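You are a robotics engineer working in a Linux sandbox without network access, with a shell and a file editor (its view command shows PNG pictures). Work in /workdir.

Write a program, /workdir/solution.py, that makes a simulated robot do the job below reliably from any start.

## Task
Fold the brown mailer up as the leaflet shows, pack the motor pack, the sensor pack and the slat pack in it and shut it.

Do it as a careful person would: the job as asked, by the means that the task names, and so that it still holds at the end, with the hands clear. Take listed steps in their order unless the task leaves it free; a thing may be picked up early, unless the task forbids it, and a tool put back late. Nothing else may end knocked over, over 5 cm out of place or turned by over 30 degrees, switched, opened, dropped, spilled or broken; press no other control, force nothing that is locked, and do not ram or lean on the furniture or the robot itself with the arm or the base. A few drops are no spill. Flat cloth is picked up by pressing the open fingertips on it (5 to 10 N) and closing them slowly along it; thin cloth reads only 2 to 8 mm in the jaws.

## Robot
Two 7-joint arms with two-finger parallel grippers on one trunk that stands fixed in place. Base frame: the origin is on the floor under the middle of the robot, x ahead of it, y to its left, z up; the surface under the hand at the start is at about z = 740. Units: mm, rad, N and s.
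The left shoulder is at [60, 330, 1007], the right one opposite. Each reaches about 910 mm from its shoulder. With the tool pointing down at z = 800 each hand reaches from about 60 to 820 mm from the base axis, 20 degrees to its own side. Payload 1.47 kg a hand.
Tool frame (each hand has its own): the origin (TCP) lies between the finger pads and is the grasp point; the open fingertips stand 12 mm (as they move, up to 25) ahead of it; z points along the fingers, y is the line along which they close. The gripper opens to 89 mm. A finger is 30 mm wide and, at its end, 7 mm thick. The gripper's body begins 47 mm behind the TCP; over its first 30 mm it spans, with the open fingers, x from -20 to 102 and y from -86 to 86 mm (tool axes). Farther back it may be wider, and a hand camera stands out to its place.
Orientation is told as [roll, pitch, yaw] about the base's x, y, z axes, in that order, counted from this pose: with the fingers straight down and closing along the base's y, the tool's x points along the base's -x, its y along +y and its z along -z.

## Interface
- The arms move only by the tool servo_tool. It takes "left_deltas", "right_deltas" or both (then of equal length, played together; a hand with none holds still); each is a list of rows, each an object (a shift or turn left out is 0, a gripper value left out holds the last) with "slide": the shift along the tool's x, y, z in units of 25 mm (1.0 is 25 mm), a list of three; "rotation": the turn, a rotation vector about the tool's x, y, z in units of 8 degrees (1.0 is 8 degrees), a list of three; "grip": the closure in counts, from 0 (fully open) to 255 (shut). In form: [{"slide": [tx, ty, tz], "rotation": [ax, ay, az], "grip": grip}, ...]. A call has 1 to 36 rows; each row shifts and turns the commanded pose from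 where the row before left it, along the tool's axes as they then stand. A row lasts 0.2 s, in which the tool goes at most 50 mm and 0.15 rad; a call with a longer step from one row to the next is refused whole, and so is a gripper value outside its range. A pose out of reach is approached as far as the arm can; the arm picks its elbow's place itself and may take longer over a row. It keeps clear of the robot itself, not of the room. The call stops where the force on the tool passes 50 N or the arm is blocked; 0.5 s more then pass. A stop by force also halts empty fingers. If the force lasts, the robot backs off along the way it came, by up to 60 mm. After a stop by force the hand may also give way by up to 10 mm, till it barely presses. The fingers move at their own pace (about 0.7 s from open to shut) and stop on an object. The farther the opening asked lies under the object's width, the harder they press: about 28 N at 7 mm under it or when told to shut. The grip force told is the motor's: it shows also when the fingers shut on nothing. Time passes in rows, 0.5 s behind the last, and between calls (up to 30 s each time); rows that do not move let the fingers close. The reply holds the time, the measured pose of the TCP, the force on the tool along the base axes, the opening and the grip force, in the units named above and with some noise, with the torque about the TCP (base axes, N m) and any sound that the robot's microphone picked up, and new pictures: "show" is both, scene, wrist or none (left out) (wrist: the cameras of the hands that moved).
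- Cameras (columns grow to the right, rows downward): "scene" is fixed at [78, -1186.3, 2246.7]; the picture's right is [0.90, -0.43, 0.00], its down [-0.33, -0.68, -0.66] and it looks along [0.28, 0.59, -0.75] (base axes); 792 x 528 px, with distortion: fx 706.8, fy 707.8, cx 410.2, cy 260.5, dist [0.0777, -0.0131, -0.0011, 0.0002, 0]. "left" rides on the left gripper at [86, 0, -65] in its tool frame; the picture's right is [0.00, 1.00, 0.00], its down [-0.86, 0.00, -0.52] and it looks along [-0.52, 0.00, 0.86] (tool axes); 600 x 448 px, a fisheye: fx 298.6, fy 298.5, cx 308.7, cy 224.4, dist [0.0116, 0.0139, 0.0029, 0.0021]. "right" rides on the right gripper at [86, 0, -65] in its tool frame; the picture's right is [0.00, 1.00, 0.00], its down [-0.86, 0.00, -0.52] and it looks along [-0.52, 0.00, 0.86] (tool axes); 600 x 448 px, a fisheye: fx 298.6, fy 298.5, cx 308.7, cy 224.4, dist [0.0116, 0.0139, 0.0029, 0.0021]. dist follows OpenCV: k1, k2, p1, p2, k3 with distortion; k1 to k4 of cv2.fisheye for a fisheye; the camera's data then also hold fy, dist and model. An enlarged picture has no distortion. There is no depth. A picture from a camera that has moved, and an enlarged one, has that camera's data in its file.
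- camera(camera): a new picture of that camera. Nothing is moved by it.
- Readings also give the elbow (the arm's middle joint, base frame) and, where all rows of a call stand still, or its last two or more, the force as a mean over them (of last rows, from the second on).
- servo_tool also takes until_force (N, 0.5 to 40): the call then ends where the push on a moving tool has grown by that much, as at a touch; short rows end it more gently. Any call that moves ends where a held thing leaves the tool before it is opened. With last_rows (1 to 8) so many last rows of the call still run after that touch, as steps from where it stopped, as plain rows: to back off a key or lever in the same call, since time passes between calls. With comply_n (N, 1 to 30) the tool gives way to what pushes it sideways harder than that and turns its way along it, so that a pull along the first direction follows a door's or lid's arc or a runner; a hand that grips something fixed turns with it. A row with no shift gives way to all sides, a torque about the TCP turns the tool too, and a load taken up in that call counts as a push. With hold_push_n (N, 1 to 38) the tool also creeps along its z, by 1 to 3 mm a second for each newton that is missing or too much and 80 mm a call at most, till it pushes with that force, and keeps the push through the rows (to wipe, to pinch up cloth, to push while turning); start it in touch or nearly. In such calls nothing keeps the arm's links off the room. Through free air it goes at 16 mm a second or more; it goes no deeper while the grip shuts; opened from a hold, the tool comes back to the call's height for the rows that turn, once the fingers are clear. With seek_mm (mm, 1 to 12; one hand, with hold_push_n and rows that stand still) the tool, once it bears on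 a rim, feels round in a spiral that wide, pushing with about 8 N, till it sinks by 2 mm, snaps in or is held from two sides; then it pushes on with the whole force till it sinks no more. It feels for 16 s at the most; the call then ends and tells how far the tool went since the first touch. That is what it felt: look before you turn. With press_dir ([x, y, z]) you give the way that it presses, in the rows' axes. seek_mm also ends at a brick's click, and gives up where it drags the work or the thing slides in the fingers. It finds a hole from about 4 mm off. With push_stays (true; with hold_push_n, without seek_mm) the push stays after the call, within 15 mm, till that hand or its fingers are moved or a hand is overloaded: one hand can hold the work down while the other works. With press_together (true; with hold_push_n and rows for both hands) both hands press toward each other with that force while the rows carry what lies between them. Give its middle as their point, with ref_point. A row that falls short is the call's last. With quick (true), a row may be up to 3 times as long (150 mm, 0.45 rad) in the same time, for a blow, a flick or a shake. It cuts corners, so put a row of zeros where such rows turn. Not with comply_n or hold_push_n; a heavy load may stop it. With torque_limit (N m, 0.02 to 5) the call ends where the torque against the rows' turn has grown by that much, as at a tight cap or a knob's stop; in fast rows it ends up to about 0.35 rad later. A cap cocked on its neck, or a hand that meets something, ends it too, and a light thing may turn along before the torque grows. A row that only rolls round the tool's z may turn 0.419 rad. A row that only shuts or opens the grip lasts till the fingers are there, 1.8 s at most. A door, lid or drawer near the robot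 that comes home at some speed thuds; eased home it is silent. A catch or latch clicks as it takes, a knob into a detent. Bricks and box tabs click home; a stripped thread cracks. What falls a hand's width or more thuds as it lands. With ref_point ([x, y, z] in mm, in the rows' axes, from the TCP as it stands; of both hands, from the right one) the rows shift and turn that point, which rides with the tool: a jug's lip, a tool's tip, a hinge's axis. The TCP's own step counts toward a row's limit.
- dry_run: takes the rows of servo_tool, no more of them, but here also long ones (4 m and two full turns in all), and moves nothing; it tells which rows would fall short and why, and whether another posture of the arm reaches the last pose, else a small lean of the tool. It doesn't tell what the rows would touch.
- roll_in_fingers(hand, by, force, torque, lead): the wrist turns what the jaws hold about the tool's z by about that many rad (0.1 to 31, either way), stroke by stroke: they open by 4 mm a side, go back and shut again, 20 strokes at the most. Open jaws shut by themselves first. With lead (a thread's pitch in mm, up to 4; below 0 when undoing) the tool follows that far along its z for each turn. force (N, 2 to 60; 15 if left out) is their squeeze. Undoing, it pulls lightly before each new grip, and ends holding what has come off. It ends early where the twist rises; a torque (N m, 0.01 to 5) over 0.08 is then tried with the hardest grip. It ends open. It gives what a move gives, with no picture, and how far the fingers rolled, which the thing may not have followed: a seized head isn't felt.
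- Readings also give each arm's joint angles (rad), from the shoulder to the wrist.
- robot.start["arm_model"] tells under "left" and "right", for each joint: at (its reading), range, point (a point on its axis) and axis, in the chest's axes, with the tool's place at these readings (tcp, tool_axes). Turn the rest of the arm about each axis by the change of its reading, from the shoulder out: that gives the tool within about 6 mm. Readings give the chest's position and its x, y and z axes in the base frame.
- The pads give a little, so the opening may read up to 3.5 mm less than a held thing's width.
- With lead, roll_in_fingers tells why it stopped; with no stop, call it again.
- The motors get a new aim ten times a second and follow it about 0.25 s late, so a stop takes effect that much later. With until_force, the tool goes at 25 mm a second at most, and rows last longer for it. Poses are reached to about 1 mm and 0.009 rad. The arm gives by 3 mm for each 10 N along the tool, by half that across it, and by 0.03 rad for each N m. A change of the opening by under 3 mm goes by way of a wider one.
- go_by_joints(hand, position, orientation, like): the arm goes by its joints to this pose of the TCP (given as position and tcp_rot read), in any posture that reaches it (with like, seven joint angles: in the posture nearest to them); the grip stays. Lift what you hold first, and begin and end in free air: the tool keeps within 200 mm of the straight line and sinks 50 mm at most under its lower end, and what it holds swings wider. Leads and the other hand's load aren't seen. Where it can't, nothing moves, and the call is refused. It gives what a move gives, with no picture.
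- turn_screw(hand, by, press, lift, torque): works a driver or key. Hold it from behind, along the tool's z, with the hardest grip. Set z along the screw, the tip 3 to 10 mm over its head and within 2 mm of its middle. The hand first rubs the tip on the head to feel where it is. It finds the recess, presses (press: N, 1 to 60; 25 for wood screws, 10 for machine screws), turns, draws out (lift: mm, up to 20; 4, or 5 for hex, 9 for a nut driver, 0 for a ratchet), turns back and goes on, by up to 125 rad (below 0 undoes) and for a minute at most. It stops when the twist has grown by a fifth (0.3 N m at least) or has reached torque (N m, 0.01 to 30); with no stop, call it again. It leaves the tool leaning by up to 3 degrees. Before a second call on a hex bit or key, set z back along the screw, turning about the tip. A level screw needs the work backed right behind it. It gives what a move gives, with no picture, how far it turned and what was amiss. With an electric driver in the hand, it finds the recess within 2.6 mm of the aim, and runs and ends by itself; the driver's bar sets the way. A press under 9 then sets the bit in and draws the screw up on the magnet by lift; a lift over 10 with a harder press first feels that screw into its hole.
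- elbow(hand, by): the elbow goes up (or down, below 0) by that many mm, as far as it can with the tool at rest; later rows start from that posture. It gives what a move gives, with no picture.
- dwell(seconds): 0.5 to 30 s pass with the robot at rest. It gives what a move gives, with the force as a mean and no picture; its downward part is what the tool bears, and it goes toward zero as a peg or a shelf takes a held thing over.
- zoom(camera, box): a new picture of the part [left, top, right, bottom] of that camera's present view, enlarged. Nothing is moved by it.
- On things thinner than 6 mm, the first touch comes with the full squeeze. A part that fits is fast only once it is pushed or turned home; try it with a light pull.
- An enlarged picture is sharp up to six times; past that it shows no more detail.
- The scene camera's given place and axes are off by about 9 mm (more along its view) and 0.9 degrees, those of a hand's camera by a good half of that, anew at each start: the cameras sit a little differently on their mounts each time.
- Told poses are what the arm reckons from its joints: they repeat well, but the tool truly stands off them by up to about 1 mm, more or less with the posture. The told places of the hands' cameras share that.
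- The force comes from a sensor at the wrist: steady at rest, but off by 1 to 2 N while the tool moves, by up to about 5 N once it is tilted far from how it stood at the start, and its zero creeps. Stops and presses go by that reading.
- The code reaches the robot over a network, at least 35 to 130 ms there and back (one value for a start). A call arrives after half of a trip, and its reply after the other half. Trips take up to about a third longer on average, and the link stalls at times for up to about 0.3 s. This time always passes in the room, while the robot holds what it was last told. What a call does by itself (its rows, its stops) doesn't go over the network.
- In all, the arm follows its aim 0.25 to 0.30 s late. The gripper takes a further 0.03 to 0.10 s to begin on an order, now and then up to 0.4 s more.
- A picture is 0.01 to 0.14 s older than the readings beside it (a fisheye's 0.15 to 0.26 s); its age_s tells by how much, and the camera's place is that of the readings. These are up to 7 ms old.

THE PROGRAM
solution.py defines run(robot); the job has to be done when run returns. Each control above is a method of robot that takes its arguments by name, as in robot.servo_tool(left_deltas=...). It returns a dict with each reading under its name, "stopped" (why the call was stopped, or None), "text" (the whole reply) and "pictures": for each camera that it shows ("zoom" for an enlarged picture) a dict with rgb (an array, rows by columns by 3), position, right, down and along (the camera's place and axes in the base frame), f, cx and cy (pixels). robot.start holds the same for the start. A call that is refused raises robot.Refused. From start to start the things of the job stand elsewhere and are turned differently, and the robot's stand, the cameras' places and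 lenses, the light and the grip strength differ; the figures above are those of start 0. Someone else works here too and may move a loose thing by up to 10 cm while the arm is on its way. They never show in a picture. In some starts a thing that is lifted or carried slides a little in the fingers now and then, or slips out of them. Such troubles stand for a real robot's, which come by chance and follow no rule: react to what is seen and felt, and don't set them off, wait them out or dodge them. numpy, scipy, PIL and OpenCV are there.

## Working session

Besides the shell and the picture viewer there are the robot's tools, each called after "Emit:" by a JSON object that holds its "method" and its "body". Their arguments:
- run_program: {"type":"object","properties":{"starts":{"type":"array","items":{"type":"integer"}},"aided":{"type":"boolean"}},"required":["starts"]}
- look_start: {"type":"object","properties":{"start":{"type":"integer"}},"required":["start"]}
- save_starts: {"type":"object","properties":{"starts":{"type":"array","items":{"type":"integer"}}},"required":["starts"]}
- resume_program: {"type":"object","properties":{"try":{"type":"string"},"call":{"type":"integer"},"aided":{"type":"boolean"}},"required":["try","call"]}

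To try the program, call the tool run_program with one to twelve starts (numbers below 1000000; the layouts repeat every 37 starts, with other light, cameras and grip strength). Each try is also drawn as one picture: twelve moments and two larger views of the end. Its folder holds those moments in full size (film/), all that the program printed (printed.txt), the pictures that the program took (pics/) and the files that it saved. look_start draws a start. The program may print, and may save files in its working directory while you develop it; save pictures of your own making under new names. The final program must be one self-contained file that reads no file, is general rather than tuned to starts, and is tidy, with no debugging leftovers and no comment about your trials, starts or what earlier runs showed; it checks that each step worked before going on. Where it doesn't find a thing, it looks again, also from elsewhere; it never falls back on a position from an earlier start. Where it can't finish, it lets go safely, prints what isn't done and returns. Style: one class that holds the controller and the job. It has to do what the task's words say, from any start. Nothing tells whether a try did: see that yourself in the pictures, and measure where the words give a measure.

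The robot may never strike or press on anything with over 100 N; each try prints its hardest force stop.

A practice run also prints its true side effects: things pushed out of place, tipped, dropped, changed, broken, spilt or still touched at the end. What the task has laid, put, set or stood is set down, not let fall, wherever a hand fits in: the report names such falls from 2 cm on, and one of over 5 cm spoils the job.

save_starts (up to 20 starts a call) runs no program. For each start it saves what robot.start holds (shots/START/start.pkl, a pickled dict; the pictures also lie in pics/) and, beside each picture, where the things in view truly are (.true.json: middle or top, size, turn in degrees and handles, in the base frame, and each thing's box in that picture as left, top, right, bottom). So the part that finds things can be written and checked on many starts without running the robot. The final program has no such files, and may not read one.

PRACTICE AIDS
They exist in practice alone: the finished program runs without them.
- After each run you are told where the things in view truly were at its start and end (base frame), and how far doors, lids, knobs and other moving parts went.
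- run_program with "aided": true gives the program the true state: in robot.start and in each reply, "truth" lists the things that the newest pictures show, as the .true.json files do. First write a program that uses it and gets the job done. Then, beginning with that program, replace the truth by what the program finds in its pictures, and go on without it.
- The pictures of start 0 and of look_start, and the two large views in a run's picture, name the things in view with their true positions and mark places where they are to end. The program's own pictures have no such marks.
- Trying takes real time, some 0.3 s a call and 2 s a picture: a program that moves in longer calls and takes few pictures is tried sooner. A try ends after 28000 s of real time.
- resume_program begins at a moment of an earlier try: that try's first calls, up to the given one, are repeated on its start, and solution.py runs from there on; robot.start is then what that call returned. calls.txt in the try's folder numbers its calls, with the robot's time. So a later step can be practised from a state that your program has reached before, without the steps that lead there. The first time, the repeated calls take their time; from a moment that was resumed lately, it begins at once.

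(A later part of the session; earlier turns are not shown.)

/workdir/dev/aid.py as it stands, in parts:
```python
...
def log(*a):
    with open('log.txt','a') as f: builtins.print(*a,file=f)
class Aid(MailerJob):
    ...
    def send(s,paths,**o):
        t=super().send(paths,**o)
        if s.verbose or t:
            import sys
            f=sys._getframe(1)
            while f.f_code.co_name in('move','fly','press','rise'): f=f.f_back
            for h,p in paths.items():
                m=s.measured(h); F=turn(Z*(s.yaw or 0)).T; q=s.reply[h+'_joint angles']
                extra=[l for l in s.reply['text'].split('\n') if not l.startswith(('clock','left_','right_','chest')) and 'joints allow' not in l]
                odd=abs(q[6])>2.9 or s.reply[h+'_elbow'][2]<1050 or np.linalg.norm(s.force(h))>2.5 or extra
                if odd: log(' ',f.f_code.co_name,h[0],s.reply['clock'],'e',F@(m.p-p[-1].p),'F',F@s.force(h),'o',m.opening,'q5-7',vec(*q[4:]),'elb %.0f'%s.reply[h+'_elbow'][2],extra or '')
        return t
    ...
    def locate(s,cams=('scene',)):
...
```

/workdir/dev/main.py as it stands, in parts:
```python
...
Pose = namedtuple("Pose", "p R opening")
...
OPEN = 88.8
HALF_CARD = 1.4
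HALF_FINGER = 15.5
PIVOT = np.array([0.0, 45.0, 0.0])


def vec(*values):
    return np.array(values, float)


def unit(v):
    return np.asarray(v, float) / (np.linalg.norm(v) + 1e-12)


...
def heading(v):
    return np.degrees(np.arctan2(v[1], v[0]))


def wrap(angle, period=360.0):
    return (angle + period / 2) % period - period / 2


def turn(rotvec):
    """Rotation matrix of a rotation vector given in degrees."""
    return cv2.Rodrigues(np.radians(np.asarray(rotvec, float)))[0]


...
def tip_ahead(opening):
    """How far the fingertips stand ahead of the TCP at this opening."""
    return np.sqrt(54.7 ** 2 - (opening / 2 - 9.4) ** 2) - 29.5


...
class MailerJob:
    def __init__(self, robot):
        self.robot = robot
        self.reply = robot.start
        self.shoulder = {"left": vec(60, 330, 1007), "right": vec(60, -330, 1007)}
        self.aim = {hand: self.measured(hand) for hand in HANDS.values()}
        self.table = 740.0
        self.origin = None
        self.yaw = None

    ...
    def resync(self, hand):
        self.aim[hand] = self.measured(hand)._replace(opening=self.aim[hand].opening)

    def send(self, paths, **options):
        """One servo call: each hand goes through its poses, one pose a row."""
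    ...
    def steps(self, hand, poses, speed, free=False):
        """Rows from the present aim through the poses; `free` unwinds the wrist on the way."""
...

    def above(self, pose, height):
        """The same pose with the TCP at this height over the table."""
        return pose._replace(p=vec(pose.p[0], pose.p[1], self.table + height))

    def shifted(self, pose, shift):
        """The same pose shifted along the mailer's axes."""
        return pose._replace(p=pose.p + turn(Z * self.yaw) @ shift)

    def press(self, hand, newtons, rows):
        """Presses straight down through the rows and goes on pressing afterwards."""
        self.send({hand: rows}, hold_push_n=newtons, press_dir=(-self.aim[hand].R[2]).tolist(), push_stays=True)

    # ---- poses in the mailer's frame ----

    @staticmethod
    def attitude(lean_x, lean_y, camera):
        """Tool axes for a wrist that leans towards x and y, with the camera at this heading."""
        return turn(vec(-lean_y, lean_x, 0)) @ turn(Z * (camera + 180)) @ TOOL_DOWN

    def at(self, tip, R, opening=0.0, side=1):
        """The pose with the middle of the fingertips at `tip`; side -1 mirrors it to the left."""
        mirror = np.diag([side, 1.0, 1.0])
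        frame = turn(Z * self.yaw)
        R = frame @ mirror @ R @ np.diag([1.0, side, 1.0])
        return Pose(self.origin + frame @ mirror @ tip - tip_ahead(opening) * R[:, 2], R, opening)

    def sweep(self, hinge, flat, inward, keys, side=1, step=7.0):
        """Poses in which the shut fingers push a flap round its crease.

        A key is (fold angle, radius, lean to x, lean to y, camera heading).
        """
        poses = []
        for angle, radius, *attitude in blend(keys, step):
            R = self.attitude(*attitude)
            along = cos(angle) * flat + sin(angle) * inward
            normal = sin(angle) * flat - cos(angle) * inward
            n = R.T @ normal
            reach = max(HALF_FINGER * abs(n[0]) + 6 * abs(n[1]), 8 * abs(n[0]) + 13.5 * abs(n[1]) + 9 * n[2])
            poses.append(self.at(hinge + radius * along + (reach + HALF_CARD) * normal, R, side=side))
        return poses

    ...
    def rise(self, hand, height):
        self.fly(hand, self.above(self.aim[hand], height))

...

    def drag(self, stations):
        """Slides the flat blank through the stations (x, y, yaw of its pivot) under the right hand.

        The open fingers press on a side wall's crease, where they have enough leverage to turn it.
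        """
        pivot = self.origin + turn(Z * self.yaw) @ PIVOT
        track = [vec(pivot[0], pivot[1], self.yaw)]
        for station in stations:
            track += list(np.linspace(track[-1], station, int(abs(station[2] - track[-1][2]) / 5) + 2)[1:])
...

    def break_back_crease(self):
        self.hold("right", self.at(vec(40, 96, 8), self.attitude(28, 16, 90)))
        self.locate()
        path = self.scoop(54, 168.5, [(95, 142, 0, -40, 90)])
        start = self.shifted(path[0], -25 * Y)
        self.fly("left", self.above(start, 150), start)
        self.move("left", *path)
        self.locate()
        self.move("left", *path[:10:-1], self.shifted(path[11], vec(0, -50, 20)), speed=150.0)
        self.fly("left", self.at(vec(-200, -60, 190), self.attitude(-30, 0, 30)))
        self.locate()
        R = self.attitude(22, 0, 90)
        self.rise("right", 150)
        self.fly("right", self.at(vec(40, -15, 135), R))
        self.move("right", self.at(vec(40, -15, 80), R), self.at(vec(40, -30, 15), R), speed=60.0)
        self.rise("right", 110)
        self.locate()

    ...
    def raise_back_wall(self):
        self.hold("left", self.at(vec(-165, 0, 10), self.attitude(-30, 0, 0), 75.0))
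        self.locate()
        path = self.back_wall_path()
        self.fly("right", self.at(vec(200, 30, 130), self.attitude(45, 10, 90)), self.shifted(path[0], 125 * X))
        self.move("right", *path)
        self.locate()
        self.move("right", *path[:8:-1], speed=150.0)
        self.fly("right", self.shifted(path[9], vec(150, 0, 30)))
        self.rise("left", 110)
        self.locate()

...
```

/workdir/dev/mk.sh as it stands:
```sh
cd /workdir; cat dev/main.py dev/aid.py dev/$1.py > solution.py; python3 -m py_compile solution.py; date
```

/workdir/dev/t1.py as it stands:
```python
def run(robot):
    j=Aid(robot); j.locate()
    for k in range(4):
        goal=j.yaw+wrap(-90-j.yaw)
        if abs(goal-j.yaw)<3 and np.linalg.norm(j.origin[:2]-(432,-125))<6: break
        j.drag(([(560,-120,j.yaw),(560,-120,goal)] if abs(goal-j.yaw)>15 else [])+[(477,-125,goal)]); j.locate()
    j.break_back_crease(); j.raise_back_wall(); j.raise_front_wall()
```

Emit:
{"method": "run_program", "body": {"starts": [28], "aided": true}}

```text
start 28: the program crashed; ended at 26 s after 13 calls; force stops 1, the hardest at 50 N; side effects: mailer is still touched; mailer right side is still touched; picture: runs/012_start28/film.png
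truly, at the start (base frame, mm): brown mailer middle [608.0, -97.0, 741.0], turned 76.0 degrees; motor pack middle [452.0, 167.0, 753.0], turned -77.0 degrees; brown mailer inside top [604.0, -96.0, 743.0], turned 76.0 degrees; sensor pack middle [462.0, 261.0, 750.0], turned -6.0 degrees; slat pack middle [434.0, 355.0, 750.0], turned -115.0 degrees; brown mailer lid middle [445.0, -57.0, 741.0], turned to -0.0 degrees (shut 90.0, open 0.0); brown mailer back wall middle [526.0, -77.0, 741.0], turned to -0.0 degrees (shut 90.0, open 0.0); brown mailer left lid wing middle [421.0, -153.0, 741.0], turned to 0.0 degrees (shut 90.0, open 0.0); brown mailer tuck flap middle [368.0, -38.0, 741.0], turned to -0.0 degrees (shut 90.0, open 0.0); brown mailer left back ear middle [501.0, -183.0, 741.0], turned to 0.0 degrees (shut 90.0, open 0.0); brown mailer right lid wing middle [469.0, 40.0, 741.0], turned to 0.0 degrees (shut 90.0, open 0.0); brown mailer right back ear middle [553.0, 28.0, 741.0], turned to 0.0 degrees (shut 90.0, open 0.0); brown mailer left outer wall middle [579.0, -213.0, 741.0], turned to -0.0 degrees (shut 90.0, open 0.0); brown mailer left wall top middle [571.0, -245.0, 741.0], turned to 0.0 degrees (shut 90.0, open 0.0); brown mailer right outer wall middle [636.0, 19.0, 741.0], turned to -0.0 degrees (shut 90.0, open 0.0); brown mailer left inner wall middle [563.0, -278.0, 741.0], turned to 0.0 degrees (shut 90.0, open 0.0)
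truly, at the end (base frame, mm): brown mailer middle [492.0, -159.0, 742.0], turned 12.0 degrees; motor pack middle [452.0, 167.0, 753.0], turned -77.0 degrees; brown mailer inside top [491.0, -155.0, 743.0], turned 12.0 degrees; sensor pack middle [462.0, 261.0, 750.0], turned -6.0 degrees; slat pack middle [434.0, 355.0, 750.0], turned -115.0 degrees; brown mailer right outer wall middle [608.0, -134.0, 741.0], turned to 0.1 degrees (shut 90.0, open 0.0); brown mailer right wall top middle [641.0, -127.0, 742.0], turned to 0.1 degrees (shut 90.0, open 0.0); brown mailer right front ear middle [615.0, -217.0, 742.0], turned to 0.3 degrees (shut 90.0, open 0.0); brown mailer right inner wall middle [674.0, -120.0, 742.0], turned to 0.0 degrees (shut 90.0, open 0.0); brown mailer right back ear middle [580.0, -55.0, 742.0], turned to 0.2 degrees (shut 90.0, open 0.0); brown mailer front wall middle [509.0, -241.0, 742.0], turned to 0.3 degrees (shut 90.0, open 0.0); brown mailer back wall middle [474.0, -76.0, 742.0], turned to 0.0 degrees (shut 90.0, open 0.0); brown mailer right lid wing middle [554.0, 26.0, 742.0], turned to 0.4 degrees (shut 90.0, open 0.0); brown mailer lid middle [457.0, 5.0, 742.0], turned to -0.0 degrees (shut 90.0, open 0.0); brown mailer left outer wall middle [375.0, -184.0, 742.0], turned to -0.2 degrees (shut 90.0, open 0.0); brown mailer left front ear middle [403.0, -263.0, 742.0], turned to 0.5 degrees (shut 90.0, open 0.0)
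truly, parts that move: brown mailer lid turns from 90 (shut) to 0 (open) degrees: -0 at the start, -0 to -0 on the way, -0 at the end; brown mailer back wall turns from 90 (shut) to 0 (open) degrees: -0 at the start, -0.1 to -0 on the way, 0 at the end; brown mailer left lid wing turns from 90 (shut) to 0 (open) degrees: 0 at the start, 0 to 0 on the way, 0 at the end; brown mailer tuck flap turns from 90 (shut) to 0 (open) degrees: -0 at the start, -0 to -0 on the way, -0 at the end; brown mailer left back ear turns from 90 (shut) to 0 (open) degrees: 0 at the start, 0 to 0.1 on the way, 0.1 at the end; brown mailer right lid wing turns from 90 (shut) to 0 (open) degrees: 0 at the start, 0 to 0.4 on the way, 0.4 at the end; brown mailer right back ear turns from 90 (shut) to 0 (open) degrees: 0 at the start, 0 to 0.2 on the way, 0.2 at the end; brown mailer left outer wall turns from 90 (shut) to 0 (open) degrees: -0 at the start, -0.2 to 0.8 on the way, -0.2 at the end
Traceback (most recent call last):
  File "solution.py", line 351, in run
    j.drag(([(560,-120,j.yaw),(560,-120,goal)] if abs(goal-j.yaw)>15 else [])+[(477,-125,goal)]); j.locate()
    ~~~~~~^^^^^^^^^^^^^^^^^^^^^^^^^^^^^^^^^^^^^^^^^^^^^^^^^^^^^^^^^^^^^^^^^^^^^^^^^^^^^^^^^^^^^^
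  File "solution.py", line 242, in drag
    self.press("right", 18.0, [self.above(pose, height) for pose in rows[:36]])
    ~~~~~~~~~~^^^^^^^^^^^^^^^^^^^^^^^^^^^^^^^^^^^^^^^^^^^^^^^^^^^^^^^^^^^^^^^^^
  File "solution.py", line 164, in press
    self.send({hand: rows}, hold_push_n=newtons, press_dir=(-self.aim[hand].R[2]).tolist(), push_stays=True)
    ~~~~~~~~~^^^^^^^^^^^^^^^^^^^^^^^^^^^^^^^^^^^^^^^^^^^^^^^^^^^^^^^^^^^^^^^^^^^^^^^^^^^^^^^^^^^^^^^^^^^^^^^
  File "solution.py", line 316, in send
    t=super().send(paths,**o)
  File "solution.py", line 103, in send
    self.reply = self.robot.servo_tool(**rows, **options)
                 ~~~~~~~~~~~~~~~~~~~~~^^^^^^^^^^^^^^^^^^^
Refused: row 1 steps farther than a row can; nothing moved
```

```bash
cd /workdir; for d in runs/012_*; do echo $d; cat $d/log.txt; done
```

```text
runs/012_start28
run 0.0 [608.0, -97.0, 741.0] 76.0 0 
  hold r 6.2 e [ 1.6 -2.4 -4. ] F [-5.3  4.4 18.1] o 89.1 q5-7 [ 0.1  0.9 -0.9] elb 1150 
  drag r 14.1 e [  0.   -3.7 -24.2] F [-1.1 -5.9 15.6] o 91.5 q5-7 [0.6 0.6 1.2] elb 1227 
  drag r 16.3 e [ 3.6 -0.  -1.3] F [ 1.5 -5.3 19.8] o 91.5 q5-7 [0.6 0.4 1.4] elb 1264 
run 17.9 [441.0, -158.0, 742.0] 12.0 0 
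  hold r 24.0 e [ 1.7  0.1 -4.2] F [-6.4 -0.3 18.7] o 89.1 q5-7 [ 0.6  0.7 -0.2] elb 1229 
  drag r 25.9 e [154.5  38.8  -3.4] F [-0.5 -0.2  3.4] o 90.4 q5-7 [ 0.6  0.8 -0.2] elb 1198 ['stops so far: 1, the hardest at 50 N', 'stopped in row 7 (right hand): the force on the tool passed its limit at 50 N (the readings are from after the stop); the commanded pose is now the measured one']
```

View /workdir/runs/012_start28/film.png

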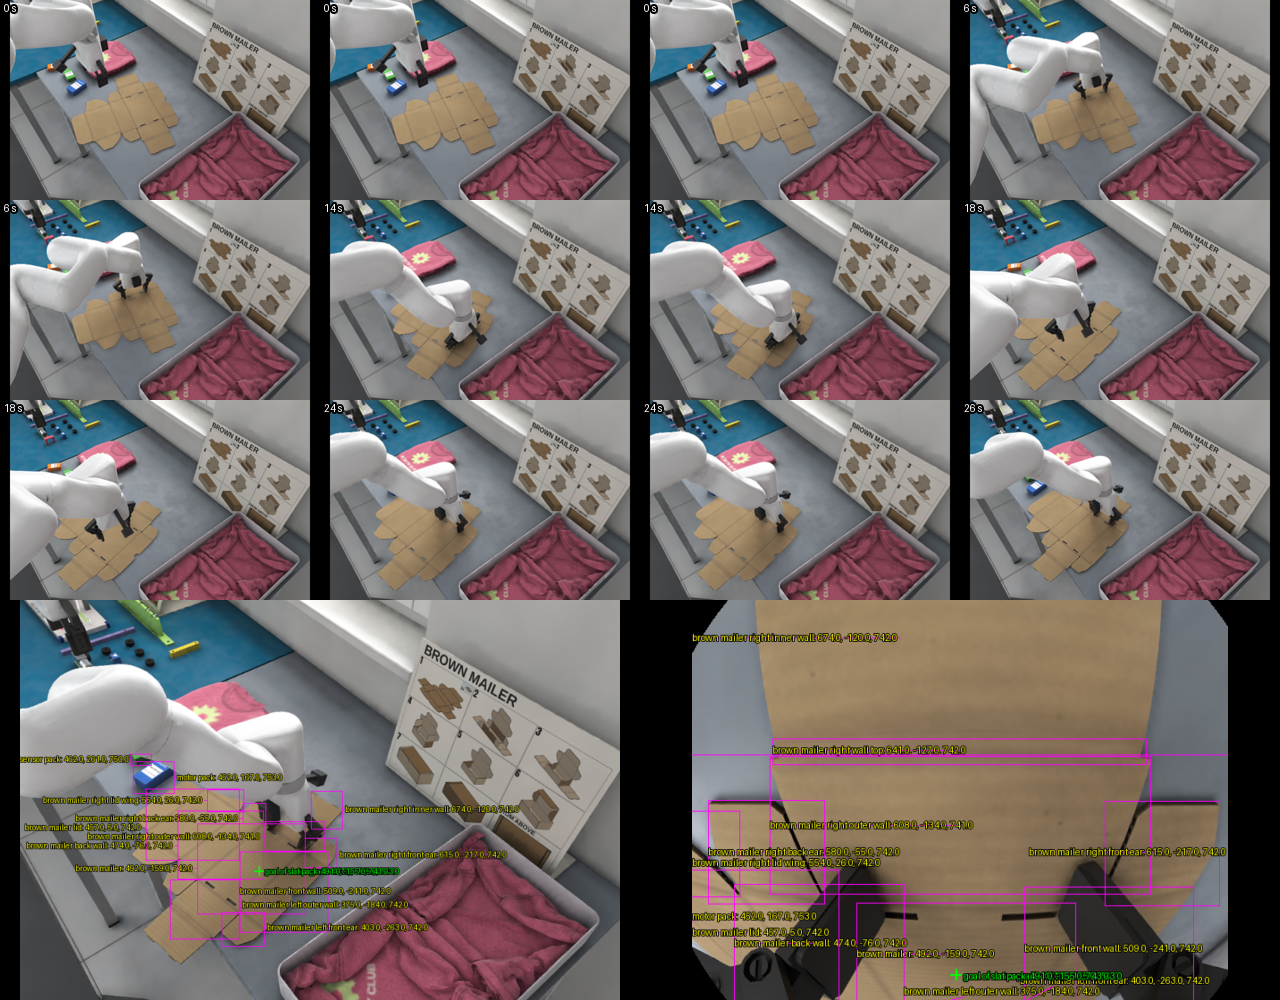

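```bash
cd /workdir && cat runs/012_start28/calls.txt | head -8; cat > dev/t2.py <<'E'
def run(robot):
    j=Aid(robot); j.verbose=False; j.locate()
    h='right'
    def say(t): 
        r=j.reply; log(t,r['clock'],r[h+'_position'],np.degrees(r[h+'_tcp_rot']),r[h+'_ft_force'],r[h+'_moment'],r[h+'_opening'],r.get('chest position'))
    say('0')
    rows=[{'slide':[0,0,0],'rotation':[0,0,0]}]*4
    for k in range(6):
        j.reply=robot.servo_tool(right_deltas=rows,hold_push_n=10,push_stays=True); say('p')
        j.locate()
        rows=[{'slide':[0,0,0],'rotation':[0,0,0.5]}]*6
E
sh dev/mk.sh t2
```

```text
1 0.1 s camera
2 3.8 s servo_tool
3 4.6 s servo_tool
4 6.2 s servo_tool
5 14.1 s servo_tool
6 16.3 s servo_tool
7 17.9 s servo_tool
8 18.0 s camera
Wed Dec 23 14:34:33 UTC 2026
```

Emit:
{"method": "resume_program", "body": {"try": "012_start28", "call": 3, "aided": true}}

```text
start 28: the program ran to its end; ended at 16 s after 13 calls; force stops 0; side effects: mailer is still touched; mailer right side is still touched; picture: runs/013_start28/film.png
truly, at the start (base frame, mm): brown mailer middle [608.0, -97.0, 741.0], turned 76.0 degrees; motor pack middle [452.0, 167.0, 753.0], turned -77.0 degrees; brown mailer inside top [604.0, -96.0, 743.0], turned 76.0 degrees; sensor pack middle [462.0, 261.0, 750.0], turned -6.0 degrees; slat pack middle [434.0, 355.0, 750.0], turned -115.0 degrees; brown mailer lid middle [445.0, -57.0, 741.0], turned to -0.0 degrees (shut 90.0, open 0.0); brown mailer back wall middle [526.0, -77.0, 741.0], turned to -0.0 degrees (shut 90.0, open 0.0); brown mailer left lid wing middle [421.0, -153.0, 741.0], turned to 0.0 degrees (shut 90.0, open 0.0); brown mailer tuck flap middle [368.0, -38.0, 741.0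], turned to -0.0 degrees (shut 90.0, open 0.0); brown mailer left back ear middle [501.0, -183.0, 741.0], turned to 0.0 degrees (shut 90.0, open 0.0); brown mailer right lid wing middle [469.0, 40.0, 741.0], turned to 0.0 degrees (shut 90.0, open 0.0); brown mailer right back ear middle [553.0, 28.0, 741.0], turned to 0.0 degrees (shut 90.0, open 0.0); brown mailer left outer wall middle [579.0, -213.0, 741.0], turned to -0.0 degrees (shut 90.0, open 0.0); brown mailer left wall top middle [571.0, -245.0, 741.0], turned to 0.0 degrees (shut 90.0, open 0.0); brown mailer right outer wall middle [636.0, 19.0, 741.0], turned to -0.0 degrees (shut 90.0, open 0.0); brown mailer left inner wall middle [563.0, -278.0, 741.0], turned to 0.0 degrees (shut 90.0, open 0.0)
truly, at the end (base frame, mm): brown mailer middle [576.0, -79.0, 741.0], turned 51.0 degrees; motor pack middle [452.0, 167.0, 753.0], turned -77.0 degrees; brown mailer inside top [573.0, -77.0, 743.0], turned 51.0 degrees; sensor pack middle [462.0, 261.0, 750.0], turned -6.0 degrees; slat pack middle [434.0, 355.0, 750.0], turned -115.0 degrees; brown mailer right outer wall middle [651.0, 13.0, 741.0], turned to -0.0 degrees (shut 90.0, open 0.0); brown mailer right wall top middle [673.0, 39.0, 741.0], turned to 0.0 degrees (shut 90.0, open 0.0); brown mailer right front ear middle [709.0, -48.0, 742.0], turned to 0.1 degrees (shut 90.0, open 0.0); brown mailer right back ear middle [580.0, 57.0, 742.0], turned to 0.1 degrees (shut 90.0, open 0.0); brown mailer right inner wall middle [694.0, 65.0, 742.0], turned to 0.0 degrees (shut 90.0, open 0.0); brown mailer front wall middle [641.0, -133.0, 742.0], turned to 0.1 degrees (shut 90.0, open 0.0); brown mailer back wall middle [511.0, -26.0, 741.0],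 turned to 0.0 degrees (shut 90.0, open 0.0); brown mailer right lid wing middle [509.0, 104.0, 742.0], turned to 0.0 degrees (shut 90.0, open 0.0); brown mailer lid middle [446.0, 26.0, 742.0], turned to -0.0 degrees (shut 90.0, open 0.0); brown mailer left outer wall middle [501.0, -172.0, 742.0], turned to 0.0 degrees (shut 90.0, open 0.0); brown mailer left front ear middle [572.0, -216.0, 742.0], turned to 0.0 degrees (shut 90.0, open 0.0)
truly, parts that move: brown mailer lid turns from 90 (shut) to 0 (open) degrees: -0 at the start, -0 to -0 on the way, -0 at the end; brown mailer back wall turns from 90 (shut) to 0 (open) degrees: -0 at the start, -0 to -0 on the way, 0 at the end; brown mailer left lid wing turns from 90 (shut) to 0 (open) degrees: 0 at the start, 0 to 0 on the way, 0 at the end; brown mailer tuck flap turns from 90 (shut) to 0 (open) degrees: -0 at the start, -0 to -0 on the way, -0 at the end; brown mailer left back ear turns from 90 (shut) to 0 (open) degrees: 0 at the start, 0 to 0 on the way, 0 at the end; brown mailer right lid wing turns from 90 (shut) to 0 (open) degrees: 0 at the start, 0 to 0 on the way, 0 at the end; brown mailer right back ear turns from 90 (shut) to 0 (open) degrees: 0 at the start, 0 to 0.1 on the way, 0.1 at the end; brown mailer left outer wall turns from 90 (shut) to 0 (open) degrees: -0 at the start, -0 to -0 on the way, 0 at the end
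```

```bash
cd /workdir && cat runs/013*/log.txt; ls runs/012_start28/film
```

```text
run 4.6 [608.0, -97.0, 741.0] 76.0 0 
0 4.6 [629.2, -11.5, 759.3] [   0.2   -0.4 -103.5] [0.1, 0.0, 0.0] [0.0, 0.02, 0.01] 88.7 [0.2, 0.1, 1007.2]
p 6.1 [630.4, -11.2, 755.1] [   0.    -0.2 -103.4] [-2.3, -2.2, 9.6] [0.05, 0.27, 0.08] 89.1 [-0.1, 0.1, 1007.2]
run 6.1 [608.0, -97.0, 741.0] 76.0 0 
p 8.0 [631.7, -9.5, 754.0] [   0.5    0.5 -127.1] [-0.8, -0.2, 9.5] [-0.03, 0.06, 0.21] 90.1 [0.0, 0.1, 1007.2]
run 8.0 [591.0, -88.0, 741.0] 62.0 0 
p 9.9 [632.4, -10.1, 752.3] [   0.5    0.4 -151. ] [0.4, -0.5, 9.2] [-0.03, -0.05, 0.21] 91.1 [-0.1, 0.1, 1007.2]
run 9.9 [576.0, -79.0, 741.0] 51.0 0 
p 11.9 [632.2, -10.7, 750.6] [   0.     0.6 -175.1] [1.2, -0.9, 9.3] [0.0, -0.02, 0.19] 91.1 [-0.1, 0.1, 1007.2]
run 11.9 [576.0, -79.0, 741.0] 51.0 0 
p 13.8 [632.1, -11.3, 748.2] [ -0.1   0.6 160.8] [0.6, -1.0, 9.0] [0.0, 0.05, 0.19] 91.5 [-0.1, 0.1, 1007.2]
run 13.8 [576.0, -79.0, 741.0] 51.0 0 
p 15.6 [632.5, -11.2, 746.1] [ -0.2   0.6 136.6] [1.2, -1.3, 8.2] [0.0, 0.06, 0.15] 91.5 [0.0, 0.1, 1007.2]
run 15.6 [576.0, -79.0, 741.0] 51.0 0 
00_0s.png
01_0s.png
02_0s.png
03_6s.png
04_6s.png
05_14s.png
06_14s.png
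07_18s.png
08_18s.png
09_24s.png
10_24s.png
11_26s.png
```

```bash
cd /workdir
python3 - <<'E'
s=open('dev/main.py').read()
a=s.index('    def drag(self'); b=s.index('    def break_back_crease')
s=s[:a]+'''    def stroke_length(self, tracks):
        """How many points of their tracks both hands can follow, on the table and clear of each other."""
        for count, points in enumerate(zip(*tracks.values())):
            arms = []
            for hand, point in zip(tracks, points):
                outward = (point - self.shoulder[hand])[:2]
                if not 300 < np.linalg.norm(outward) < 790 or point[0] < self.table_edge + 25:
                    return count
                arms.append(np.linspace(point[:2] - 0.6 * outward, point[:2] + 50 * unit(outward), 12))
            if np.linalg.norm(arms[0][:, None] - arms[1], axis=2).min() < 160:
                return count
        return count + 1

    def drag(self, stations):
        """Slides the flat blank under both hands towards the stations (x, y, yaw of its pivot)."""
        pivot = self.origin + turn(Z * self.yaw) @ PIVOT
        course = [vec(pivot[0], pivot[1], self.yaw)]
        for station in stations:
            count = int(np.linalg.norm((station - course[-1]) * (1, 1, 3)) / 16) + 1
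            course += list(np.linspace(course[-1], station, count + 1)[1:])
        tracks = [[vec(x, y, self.table + 2 * HALF_CARD) + turn(Z * yaw) @ (vec(*spot, 0) - PIVOT)
                   for x, y, yaw in course] for spot in DRAG_SPOTS]
        best = max(({"left": a, "right": b} for a in tracks for b in tracks),
                   key=lambda t: (self.stroke_length(t), t["left"][0][1] - t["right"][0][1]))
        count = min(self.stroke_length(best), 33)
        paths = {}
        for hand, track in best.items():
            outward = [(point - self.shoulder[hand])[:2] for point in track[:count]]
            lean = np.clip((np.linalg.norm(outward, axis=1).max() - 640) / 5, 0, 30)
            paths[hand] = []
            for point, way in zip(track, outward):
                R = turn(Z * heading(way)) @ self.attitude(-lean, 0, 0)
                paths[hand].append(Pose(point + self.bulge(R, Z) * Z - tip_ahead(0) * R[:, 2], R, 0.0))
        self.together({hand: [self.above(path[0], 150)] for hand, path in paths.items()})
        self.together({hand: [self.shifted(path[0], 8 * Z)] for hand, path in paths.items()})
        self.send({hand: [self.shifted(pose, -3.5 * Z) for pose in path[:1] * 2 + path + path[-1:]]
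                   for hand, path in paths.items()})
        for hand in paths:
            self.rise(hand, 150)

'''+s[b:]
s=s.replace('''    def above(self''','''    def together(self, poses):
        """Both hands fly through their poses at once."""
        rows = {hand: self.steps(hand, path, 230.0, free=True) for hand, path in poses.items()}
        count = max(map(len, rows.values()))
        rows = {hand: path + path[-1:] * (count - len(path)) for hand, path in rows.items()}
        for first in range(0, count, 36):
            trouble = self.send({hand: path[first:first + 36] for hand, path in rows.items()})
            if trouble:
                raise RuntimeError(f"the hands were stopped: {trouble}")
        for hand in poses:
            self.resync(hand)

    def above(self''')
s=s.replace('''            n = R.T @ normal
            reach = max(HALF_FINGER * abs(n[0]) + 6 * abs(n[1]), 8 * abs(n[0]) + 13.5 * abs(n[1]) + 9 * n[2])
            poses.append(self.at(hinge + radius * along + (reach + HALF_CARD) * normal, R, side=side))
''','''            poses.append(self.at(hinge + radius * along + (self.bulge(R, normal) + HALF_CARD) * normal, R, side=side))
''')
s=s.replace('''    def at(self, tip''','''    @staticmethod
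    def bulge(R, normal):
        """How far the middle of the shut fingertips stands off a plane that they touch."""
        n = R.T @ normal
        return max(HALF_FINGER * abs(n[0]) + 6 * abs(n[1]), 8 * abs(n[0]) + 13.5 * abs(n[1]) - 9 * abs(n[2]))

    def at(self, tip''')
s=s.replace('PIVOT = np.array([0.0, 45.0, 0.0])\n','''PIVOT = np.array([0.0, 45.0, 0.0])
DRAG_SPOTS = [(0, -80), (0, 115), (0, 215)] + [
    (side * x, y) for side in (1, -1) for x, y in ((88, 0), (152, 0), (100, -82), (100, 82), (90, 172))]
''')
s=s.replace("        self.table = 740.0\n","        self.table = 740.0\n        self.table_edge = 357.0\n")
s=s.replace('self.at(vec(-165, 0, 10), self.attitude(-30, 0, 0), 75.0)','self.at(vec(-120, 0, 7), self.attitude(-30, 0, 90))')
open('dev/main.py','w').write(s)
open('dev/t1.py','w').write('''def run(robot):
    j=Aid(robot); j.locate()
    for k in range(5):
        goal=j.yaw+wrap(-90-j.yaw)
        if abs(goal-j.yaw)<3 and np.linalg.norm(j.origin[:2]-(432,-125))<6: break
        j.drag(([(530,-120,j.yaw),(530,-120,goal)] if abs(goal-j.yaw)>15 else [])+[(477,-125,goal)]); j.locate()
    j.break_back_crease()
''')
E
sh dev/mk.sh t1; grep -n "9 \* n\[2\]\|abs(n\[2\])" dev/main.py
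```

```text
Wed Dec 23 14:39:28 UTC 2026
192:        return max(HALF_FINGER * abs(n[0]) + 6 * abs(n[1]), 8 * abs(n[0]) + 13.5 * abs(n[1]) - 9 * abs(n[2]))
```

Emit:
{"method": "run_program", "body": {"starts": [28], "aided": true}}

```text
start 28: the program crashed; ended at 67 s after 36 calls; force stops 2, the hardest at 50 N; side effects: mailer back is still touched; picture: runs/014_start28/film.png
truly, at the start (base frame, mm): brown mailer middle [608.0, -97.0, 741.0], turned 76.0 degrees; motor pack middle [452.0, 167.0, 753.0], turned -77.0 degrees; brown mailer inside top [604.0, -96.0, 743.0], turned 76.0 degrees; sensor pack middle [462.0, 261.0, 750.0], turned -6.0 degrees; slat pack middle [434.0, 355.0, 750.0], turned -115.0 degrees; brown mailer lid middle [445.0, -57.0, 741.0], turned to -0.0 degrees (shut 90.0, open 0.0); brown mailer back wall middle [526.0, -77.0, 741.0], turned to -0.0 degrees (shut 90.0, open 0.0); brown mailer left lid wing middle [421.0, -153.0, 741.0], turned to 0.0 degrees (shut 90.0, open 0.0); brown mailer tuck flap middle [368.0, -38.0, 741.0], turned to -0.0 degrees (shut 90.0, open 0.0); brown mailer left back ear middle [501.0, -183.0, 741.0], turned to 0.0 degrees (shut 90.0, open 0.0); brown mailer right lid wing middle [469.0, 40.0, 741.0], turned to 0.0 degrees (shut 90.0, open 0.0); brown mailer right back ear middle [553.0, 28.0, 741.0], turned to 0.0 degrees (shut 90.0, open 0.0); brown mailer left outer wall middle [579.0, -213.0, 741.0], turned to -0.0 degrees (shut 90.0, open 0.0); brown mailer left wall top middle [571.0, -245.0, 741.0], turned to 0.0 degrees (shut 90.0, open 0.0); brown mailer right outer wall middle [636.0, 19.0, 741.0], turned to -0.0 degrees (shut 90.0, open 0.0); brown mailer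 left inner wall middle [563.0, -278.0, 741.0], turned to 0.0 degrees (shut 90.0, open 0.0)
truly, at the end (base frame, mm): brown mailer middle [455.0, -147.0, 742.0], turned -73.0 degrees; motor pack middle [452.0, 167.0, 753.0], turned -77.0 degrees; brown mailer inside top [459.0, -146.0, 743.0], turned -73.0 degrees; sensor pack middle [462.0, 261.0, 750.0], turned -6.0 degrees; slat pack middle [434.0, 355.0, 750.0], turned -115.0 degrees; brown mailer back wall middle [536.0, -122.0, 741.0], turned to -0.1 degrees (shut 90.0, open 0.0); brown mailer right back ear middle [566.0, -227.0, 742.0], turned to 0.3 degrees (shut 90.0, open 0.0); brown mailer right lid wing middle [644.0, -193.0, 742.0], turned to 0.3 degrees (shut 90.0, open 0.0); brown mailer lid middle [615.0, -98.0, 741.0], turned to 0.2 degrees (shut 90.0, open 0.0); brown mailer right outer wall middle [490.0, -261.0, 742.0], turned to 0.0 degrees (shut 90.0, open 0.0); brown mailer right wall top middle [499.0, -293.0, 742.0], turned to 0.0 degrees (shut 90.0, open 0.0); brown mailer tuck flap middle [691.0, -75.0, 742.0], turned to 0.2 degrees (shut 90.0, open 0.0); brown mailer front wall middle [374.0, -172.0, 742.0], turned to 0.2 degrees (shut 90.0, open 0.0); brown mailer left back ear middle [503.0, -19.0, 742.0], turned to 0.3 degrees (shut 90.0, open 0.0); brown mailer left front ear middle [344.0, -67.0, 742.0], turned to 0.4 degrees (shut 90.0, open 0.0); brown mailer left lid wing middle [586.0, -3.0, 742.0], turned to 0.1 degrees (shut 90.0, open 0.0)
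truly, parts that move: brown mailer lid turns from 90 (shut) to 0 (open) degrees: -0 at the start, -0 to 0.2 on the way, 0.2 at the end; brown mailer back wall turns from 90 (shut) to 0 (open) degrees: -0 at the start, -0.1 to -0 on the way, -0.1 at the end; brown mailer left lid wing turns from 90 (shut) to 0 (open) degrees: 0 at the start, 0 to 0.4 on the way, 0.1 at the end; brown mailer tuck flap turns from 90 (shut) to 0 (open) degrees: -0 at the start, -0 to 0.2 on the way, 0.2 at the end; brown mailer left back ear turns from 90 (shut) to 0 (open) degrees: 0 at the start, 0 to 0.3 on the way, 0.3 at the end; brown mailer right lid wing turns from 90 (shut) to 0 (open) degrees: 0 at the start, 0 to 0.3 on the way, 0.3 at the end; brown mailer right back ear turns from 90 (shut) to 0 (open) degrees: 0 at the start, 0 to 0.3 on the way, 0.3 at the end; brown mailer left outer wall turns from 90 (shut) to 0 (open) degrees: -0 at the start, -0 to -0 on the way, 0 at the end
Traceback (most recent call last):
  File "solution.py", line 380, in run
    j.break_back_crease()
    ~~~~~~~~~~~~~~~~~~~^^
  File "solution.py", line 279, in break_back_crease
    self.fly("left", self.above(start, 150), start)
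    ~~~~~~~~^^^^^^^^^^^^^^^^^^^^^^^^^^^^^^^^^^^^^^^
  File "solution.py", line 154, in fly
    self.move(hand, *poses, speed=230.0, free=True)
    ~~~~~~~~~^^^^^^^^^^^^^^^^^^^^^^^^^^^^^^^^^^^^^^
  File "solution.py", line 151, in move
    raise RuntimeError(f"the {hand} hand was stopped: {trouble}")
RuntimeError: the left hand was stopped: out of reach
```

```bash
cd /workdir && cat > dev/last.sh <<'E'
cd /workdir; n=$(ls runs | tail -1 | cut -d_ -f1); for d in runs/${n}_*; do echo $d; cut -c1-${1:-330} $d/log.txt; done; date
E
sh dev/last.sh
```

```text
runs/014_start28
run 0.0 [608.0, -97.0, 741.0] 76.0 0 
  drag l 14.2 e [ 0.7 -0.2  2. ] F [1.3 1.8 4.2] o 0.0 q5-7 [ 0.2  0.4 -0.1] elb 1124 
  drag r 14.2 e [-1.4 -1.4  3.3] F [-2.  -2.8  9.2] o 0.0 q5-7 [ 0.1  0.3 -0.1] elb 1291 
run 17.5 [504.0, -162.0, 742.0] 21.0 0 
  drag l 29.5 e [ 1.1 -0.2  1.9] F [ 1.3 -0.5  3.7] o 0.0 q5-7 [ 0.4  0.3 -0.3] elb 1149 
  drag r 29.5 e [ 2.9 -0.5  3.5] F [ 2.9 -1.4  7.6] o 0.0 q5-7 [ 0.1  0.3 -0.1] elb 1295 
run 32.9 [446.0, -205.0, 742.0] -42.0 0 
  drag l 38.8 e [-90.7  -2.3   2.6] F [ 0.4 -0.9  1.2] o 0.0 q5-7 [ 0.3  0.4 -0.2] elb 1237 ['stops so far: 1, the hardest at 50 N', 'stopped in row 9 (right hand): the force on the tool passed its limit at 50 N (the readings are from after the stop); the commanded pose is now the measured one']
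  drag r 38.8 e [119.1 121.9   3.7] F [-0.7 -0.2  1.7] o 0.0 q5-7 [ 0.3  0.7 -0.2] elb 1227 ['stops so far: 1, the hardest at 50 N', 'stopped in row 9 (right hand): the force on the tool passed its limit at 50 N (the readings are from after the stop); the commanded pose is now the measured one']
  drag l 40.2 e [ 0.4 -0.3 -0.2] F [ 0.1 -0.  -0.3] o 0.0 q5-7 [ 0.2  0.7 -0.1] elb 1276 ['stops so far: 1, the hardest at 50 N']
  drag r 41.4 e [ 0.1 -1.4 -0.2] F [-0.1 -0.3 -0.2] o 0.0 q5-7 [ 0.2  1.  -0.1] elb 1266 ['stops so far: 1, the hardest at 50 N']
run 41.4 [484.0, -173.0, 742.0] -42.0 0 
  together l 42.5 e [-0.4 -0.5 -0.4] F [ 0.3 -0.2 -0.3] o 0.0 q5-7 [ 0.1  0.7 -0.1] elb 1275 ['stops so far: 1, the hardest at 50 N']
  together r 42.5 e [-0.   0.9  0.4] F [ 0.1 -0.1 -0.1] o 0.0 q5-7 [ 0.2  1.  -0.1] elb 1268 ['stops so far: 1, the hardest at 50 N']
  together l 43.7 e [0.4 1.2 0.4] F [ 0.5 -0.2  0.2] o 0.0 q5-7 [ 0.3  0.4 -0.2] elb 1240 ['stops so far: 1, the hardest at 50 N']
  together r 43.7 e [ 0.8 -0.9 -0.4] F [-0.1 -0.2 -0.1] o 0.0 q5-7 [ 0.3  0.7 -0.2] elb 1234 ['stops so far: 1, the hardest at 50 N']
  drag l 48.3 e [0.6 0.4 2.2] F [1.8 1.4 4.2] o 0.0 q5-7 [ 0.3  0.6 -0.2] elb 1186 ['stops so far: 1, the hardest at 50 N']
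  drag r 48.3 e [1.  3.5 3.5] F [2.4 1.1 7.1] o 0.0 q5-7 [ 0.1  0.4 -0.1] elb 1291 ['stops so far: 1, the hardest at 50 N']
  drag l 49.6 e [-0.5  0.1  0.1] F [ 0.5 -0.6  0.2] o 0.0 q5-7 [ 0.2  0.8 -0.1] elb 1229 ['stops so far: 1, the hardest at 50 N']
  drag r 50.8 e [-0.3  0.3 -0.3] F [0.2 0.1 0.3] o 0.0 q5-7 [-0.1  0.9  0.1] elb 1303 ['stops so far: 1, the hardest at 50 N']
run 50.8 [436.0, -152.0, 742.0] -74.0 0 
  together l 52.7 e [ 0.7 -0.7  0. ] F [ 0.4 -0.  -0.3] o 0.0 q5-7 [ 0.   0.9 -0. ] elb 1293 ['stops so far: 1, the hardest at 50 N']
  together r 52.7 e [-0.3  0.2  0.1] F [ 0.1 -0.1 -0.1] o 0.0 q5-7 [-0.   0.9  0. ] elb 1303 ['stops so far: 1, the hardest at 50 N']
  together l 53.9 e [0.2 0.  0.2] F [0.6 0.2 0.1] o 0.0 q5-7 [ 0.2  0.6 -0.1] elb 1265 ['stops so far: 1, the hardest at 50 N']
  together r 53.9 e [0.4 0.4 0.7] F [0.3 0.3 0.3] o 0.0 q5-7 [ 0.2  0.5 -0.1] elb 1283 ['stops so far: 1, the hardest at 50 N']
  drag l 55.7 e [ 19.1 -22.    3. ] F [ 0.5 -0.   0.7] o 0.0 q5-7 [ 0.2  0.6 -0.1] elb 1258 ['stops so far: 2, the hardest at 50 N', 'stopped in row 7 (right hand): the force on the tool passed its limit at 50 N (the readings are from after the stop); the commanded pose is now the measured one']
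  drag r 55.7 e [31.  61.4  3.7] F [-0.1  0.2  0.4] o 0.0 q5-7 [ 0.2  0.5 -0.2] elb 1272 ['stops so far: 2, the hardest at 50 N', 'stopped in row 7 (right hand): the force on the tool passed its limit at 50 N (the readings are from after the stop); the commanded pose is now the measured one']
  drag l 56.9 e [0.1 0.5 0. ] F [ 0.6  0.4 -0.3] o 0.0 q5-7 [ 0.1  0.9 -0. ] elb 1290 ['stops so far: 2, the hardest at 50 N']
  drag r 58.1 e [-0.1 -0.3 -0.5] F [-0.1 -0.1  0. ] o 0.0 q5-7 [ 0.   0.9 -0. ] elb 1300 ['stops so far: 2, the hardest at 50 N']
run 58.1 [453.0, -147.0, 742.0] -73.0 0 
  hold r 60.5 e [ 0.6  0.1 -0.2] F [-0.3 -0.2  0. ] o 0.0 q5-7 [ 0.6  1.3 -0.5] elb 1189 ['stops so far: 2, the hardest at 50 N']
  hold r 61.3 e [-0.5  0.1  0.5] F [-0.2 -0.2  0.1] o 0.0 q5-7 [ 0.6  1.3 -0.5] elb 1186 ['stops so far: 2, the hardest at 50 N']
  hold r 63.0 e [-0.3  2.  -4.1] F [-0.6 -9.1 24.6] o 0.0 q5-7 [ 0.6  1.3 -0.5] elb 1183 ['stops so far: 2, the hardest at 50 N']
break_back_crease 63.0 [455.0, -147.0, 742.0] -73.0 0 
  break_back_crease l 66.6 e [-21.5  30.  162.7] F [ 0.5 -0.1 -0.2] o 0.0 q5-7 [-0.6  1.   1.7] elb 1269 ['left hand out of reach, approached as far as the arm can: row 11 (row 11: the arm would meet the other arm; short by 4.0 mm and 0.017 rad)', 'stops so far: 2, the hardest at 50 N']
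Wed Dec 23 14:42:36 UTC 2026
```

```bash
cd /workdir && sed -i "s/'right_','chest'))/'right_','chest','stops so far'))/" dev/aid.py; sed -n 12,17p runs/014_start28/calls.txt; cat > dev/t2.py <<'E'
def run(robot):
    j=Aid(robot); j.verbose=False; j.locate()
    for h in j.aim: j.aim[h]=j.aim[h]._replace(opening=0)
    def say(t): 
        r=j.reply; log(t,r['stopped'],*[(r[h+'_position'],r[h+'_ft_force']) for h in j.aim])
    def go(d,n=1): j.send({h:[a._replace(p=a.p+vec(*d)*(k+1)) for k in range(n)] for h,a in j.aim.items()}); say(d)
    say('0')
    go((0,0,-7)); go((0,0,-2)); go((0,0,-2)); go((0,0,-2))
    for k in range(10):
        go((3,3,0),2); j.locate()
    robot.camera(camera='right')
E
sh dev/mk.sh t2
```

```text
12 32.9 s servo_tool
13 32.9 s camera
14 35.4 s servo_tool
15 36.6 s servo_tool
16 38.8 s servo_tool
17 40.2 s servo_tool
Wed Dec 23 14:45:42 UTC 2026
```

Emit:
{"method": "resume_program", "body": {"try": "014_start28", "call": 15, "aided": true}}

```text
start 28: the program ran to its end; ended at 51 s after 26 calls; force stops 0; side effects: mailer left dust is still touched; mailer right side is still touched; mailer right roll is still touched; mailer right inner is still touched; picture: runs/015_start28/film.png
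truly, at the start (base frame, mm): brown mailer middle [608.0, -97.0, 741.0], turned 76.0 degrees; motor pack middle [452.0, 167.0, 753.0], turned -77.0 degrees; brown mailer inside top [604.0, -96.0, 743.0], turned 76.0 degrees; sensor pack middle [462.0, 261.0, 750.0], turned -6.0 degrees; slat pack middle [434.0, 355.0, 750.0], turned -115.0 degrees; brown mailer lid middle [445.0, -57.0, 741.0], turned to -0.0 degrees (shut 90.0, open 0.0); brown mailer back wall middle [526.0, -77.0, 741.0], turned to -0.0 degrees (shut 90.0, open 0.0); brown mailer left lid wing middle [421.0, -153.0, 741.0], turned to 0.0 degrees (shut 90.0, open 0.0); brown mailer tuck flap middle [368.0, -38.0, 741.0], turned to -0.0 degrees (shut 90.0, open 0.0); brown mailer left back ear middle [501.0, -183.0, 741.0], turned to 0.0 degrees (shut 90.0, open 0.0); brown mailer right lid wing middle [469.0, 40.0, 741.0], turned to 0.0 degrees (shut 90.0, open 0.0); brown mailer right back ear middle [553.0, 28.0, 741.0], turned to 0.0 degrees (shut 90.0, open 0.0); brown mailer left outer wall middle [579.0, -213.0, 741.0], turned to -0.0 degrees (shut 90.0, open 0.0); brown mailer left wall top middle [571.0, -245.0, 741.0], turned to 0.0 degrees (shut 90.0, open 0.0); brown mailer right outer wall middle [636.0, 19.0, 741.0], turned to -0.0 degrees (shut 90.0, open 0.0); brown mailer left inner wall middle [563.0, -278.0, 741.0], turned to 0.0 degrees (shut 90.0, open 0.0)
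truly, at the end (base frame, mm): brown mailer middle [502.0, -153.0, 742.0], turned -41.0 degrees; motor pack middle [452.0, 167.0, 753.0], turned -77.0 degrees; brown mailer inside top [504.0, -150.0, 743.0], turned -41.0 degrees; sensor pack middle [462.0, 261.0, 750.0], turned -6.0 degrees; slat pack middle [434.0, 355.0, 750.0], turned -115.0 degrees; brown mailer right wall top middle [616.0, -255.0, 741.0], turned to -0.0 degrees (shut 90.0, open 0.0); brown mailer left lid wing middle [538.0, 38.0, 741.0], turned to -0.0 degrees (shut 90.0, open 0.0); brown mailer right outer wall middle [591.0, -232.0, 741.0], turned to -0.0 degrees (shut 90.0, open 0.0); brown mailer right inner wall middle [641.0, -277.0, 741.0], turned to 0.1 degrees (shut 90.0, open 0.0); brown mailer right back ear middle [638.0, -163.0, 742.0], turned to 0.3 degrees (shut 90.0, open 0.0); brown mailer left back ear middle [475.0, -19.0, 742.0], turned to 0.3 degrees (shut 90.0, open 0.0); brown mailer lid middle [613.0, -28.0, 741.0], turned to 0.0 degrees (shut 90.0, open 0.0); brown mailer right front ear middle [528.0, -288.0, 742.0], turned to 0.4 degrees (shut 90.0, open 0.0); brown mailer tuck flap middle [665.0, 31.0, 742.0], turned to 0.2 degrees (shut 90.0, open 0.0); brown mailer back wall middle [558.0, -90.0, 742.0], turned to -0.0 degrees (shut 90.0, open 0.0); brown mailer right lid wing middle [687.0, -94.0, 742.0], turned to 0.0 degrees (shut 90.0, open 0.0)
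truly, parts that move: brown mailer lid turns from 90 (shut) to 0 (open) degrees: -0 at the start, -0 to -0 on the way, 0 at the end; brown mailer back wall turns from 90 (shut) to 0 (open) degrees: -0 at the start, -0 to -0 on the way, -0 at the end; brown mailer left lid wing turns from 90 (shut) to 0 (open) degrees: 0 at the start, 0 to 0.4 on the way, -0 at the end; brown mailer tuck flap turns from 90 (shut) to 0 (open) degrees: -0 at the start, -0 to 0.2 on the way, 0.2 at the end; brown mailer left back ear turns from 90 (shut) to 0 (open) degrees: 0 at the start, 0 to 0.3 on the way, 0.3 at the end; brown mailer right lid wing turns from 90 (shut) to 0 (open) degrees: 0 at the start, 0 to 0 on the way, 0 at the end; brown mailer right back ear turns from 90 (shut) to 0 (open) degrees: 0 at the start, 0 to 0.3 on the way, 0.3 at the end; brown mailer left outer wall turns from 90 (shut) to 0 (open) degrees: -0 at the start, -0 to -0 on the way, 0 at the end
```

```bash
cd /workdir && sh dev/last.sh
```

```text
runs/015_start28
run 36.6 [446.0, -205.0, 742.0] -42.0 0 
0 None ([489.0, -13.8, 778.6], [-0.2, -0.1, -0.1]) ([559.7, -305.1, 775.5], [0.1, -0.3, 0.3])
(0, 0, -7) None ([488.8, -13.7, 770.7], [-0.1, -0.4, -0.3]) ([559.5, -305.2, 768.5], [0.0, -0.2, -0.1])
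(0, 0, -2) None ([488.8, -13.6, 768.9], [-0.1, -0.2, 0.0]) ([559.3, -305.4, 767.4], [-0.4, -0.1, 1.9])
(0, 0, -2) None ([488.9, -13.6, 768.8], [-1.0, 0.7, 3.1]) ([559.4, -305.4, 767.3], [-2.6, -0.2, 6.6])
(0, 0, -2) None ([489.0, -13.7, 768.6], [-2.2, 1.6, 6.5]) ([559.5, -305.4, 767.3], [-3.4, -0.5, 8.4])
(3, 3, 0) None ([494.8, -9.5, 768.8], [-2.0, -1.7, 5.8]) ([565.8, -301.1, 767.3], [-2.8, -3.1, 10.7])
run 40.9 [452.0, -201.0, 742.0] -42.0 0 
(3, 3, 0) None ([500.1, -3.7, 768.8], [-2.1, -2.4, 5.8]) ([571.2, -295.5, 767.3], [-3.0, -2.7, 10.3])
run 42.0 [457.0, -196.0, 742.0] -42.0 0 
(3, 3, 0) None ([506.7, 3.2, 768.8], [-1.3, -1.8, 6.3]) ([577.5, -288.4, 767.4], [-2.4, -2.3, 10.8])
run 43.1 [463.0, -190.0, 742.0] -42.0 0 
(3, 3, 0) None ([512.8, 8.6, 768.7], [-1.2, -2.2, 6.1]) ([583.2, -282.7, 767.3], [-2.8, -2.4, 10.2])
run 44.1 [468.0, -185.0, 742.0] -42.0 0 
(3, 3, 0) None ([518.2, 14.8, 768.6], [-1.4, -2.3, 6.4]) ([589.7, -276.7, 767.4], [-3.5, -2.7, 10.7])
run 45.2 [474.0, -180.0, 742.0] -41.0 0 
(3, 3, 0) None ([523.4, 20.9, 768.5], [-2.1, -2.2, 7.2]) ([595.8, -271.3, 767.5], [-2.0, -3.2, 9.5])
run 46.3 [480.0, -175.0, 742.0] -41.0 0 
(3, 3, 0) None ([529.9, 27.1, 768.6], [-1.9, -1.9, 7.0]) ([600.8, -264.7, 767.3], [-3.1, -3.0, 10.3])
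run 47.4 [485.0, -169.0, 742.0] -42.0 0 
(3, 3, 0) None ([536.1, 33.0, 768.6], [-2.2, -1.8, 7.4]) ([607.4, -258.3, 767.6], [-3.2, -3.1, 10.3])
run 48.4 [491.0, -164.0, 742.0] -42.0 0 
(3, 3, 0) None ([541.6, 38.5, 768.7], [-2.4, -3.3, 6.9]) ([613.7, -252.4, 767.3], [-1.8, -2.7, 9.6])
run 49.5 [496.0, -159.0, 742.0] -41.0 0 
(3, 3, 0) None ([547.8, 45.1, 768.6], [-2.6, -2.0, 7.7]) ([619.7, -246.0, 767.1], [-2.9, -2.8, 10.7])
run 50.6 [502.0, -153.0, 742.0] -41.0 0 
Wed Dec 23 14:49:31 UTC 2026
```

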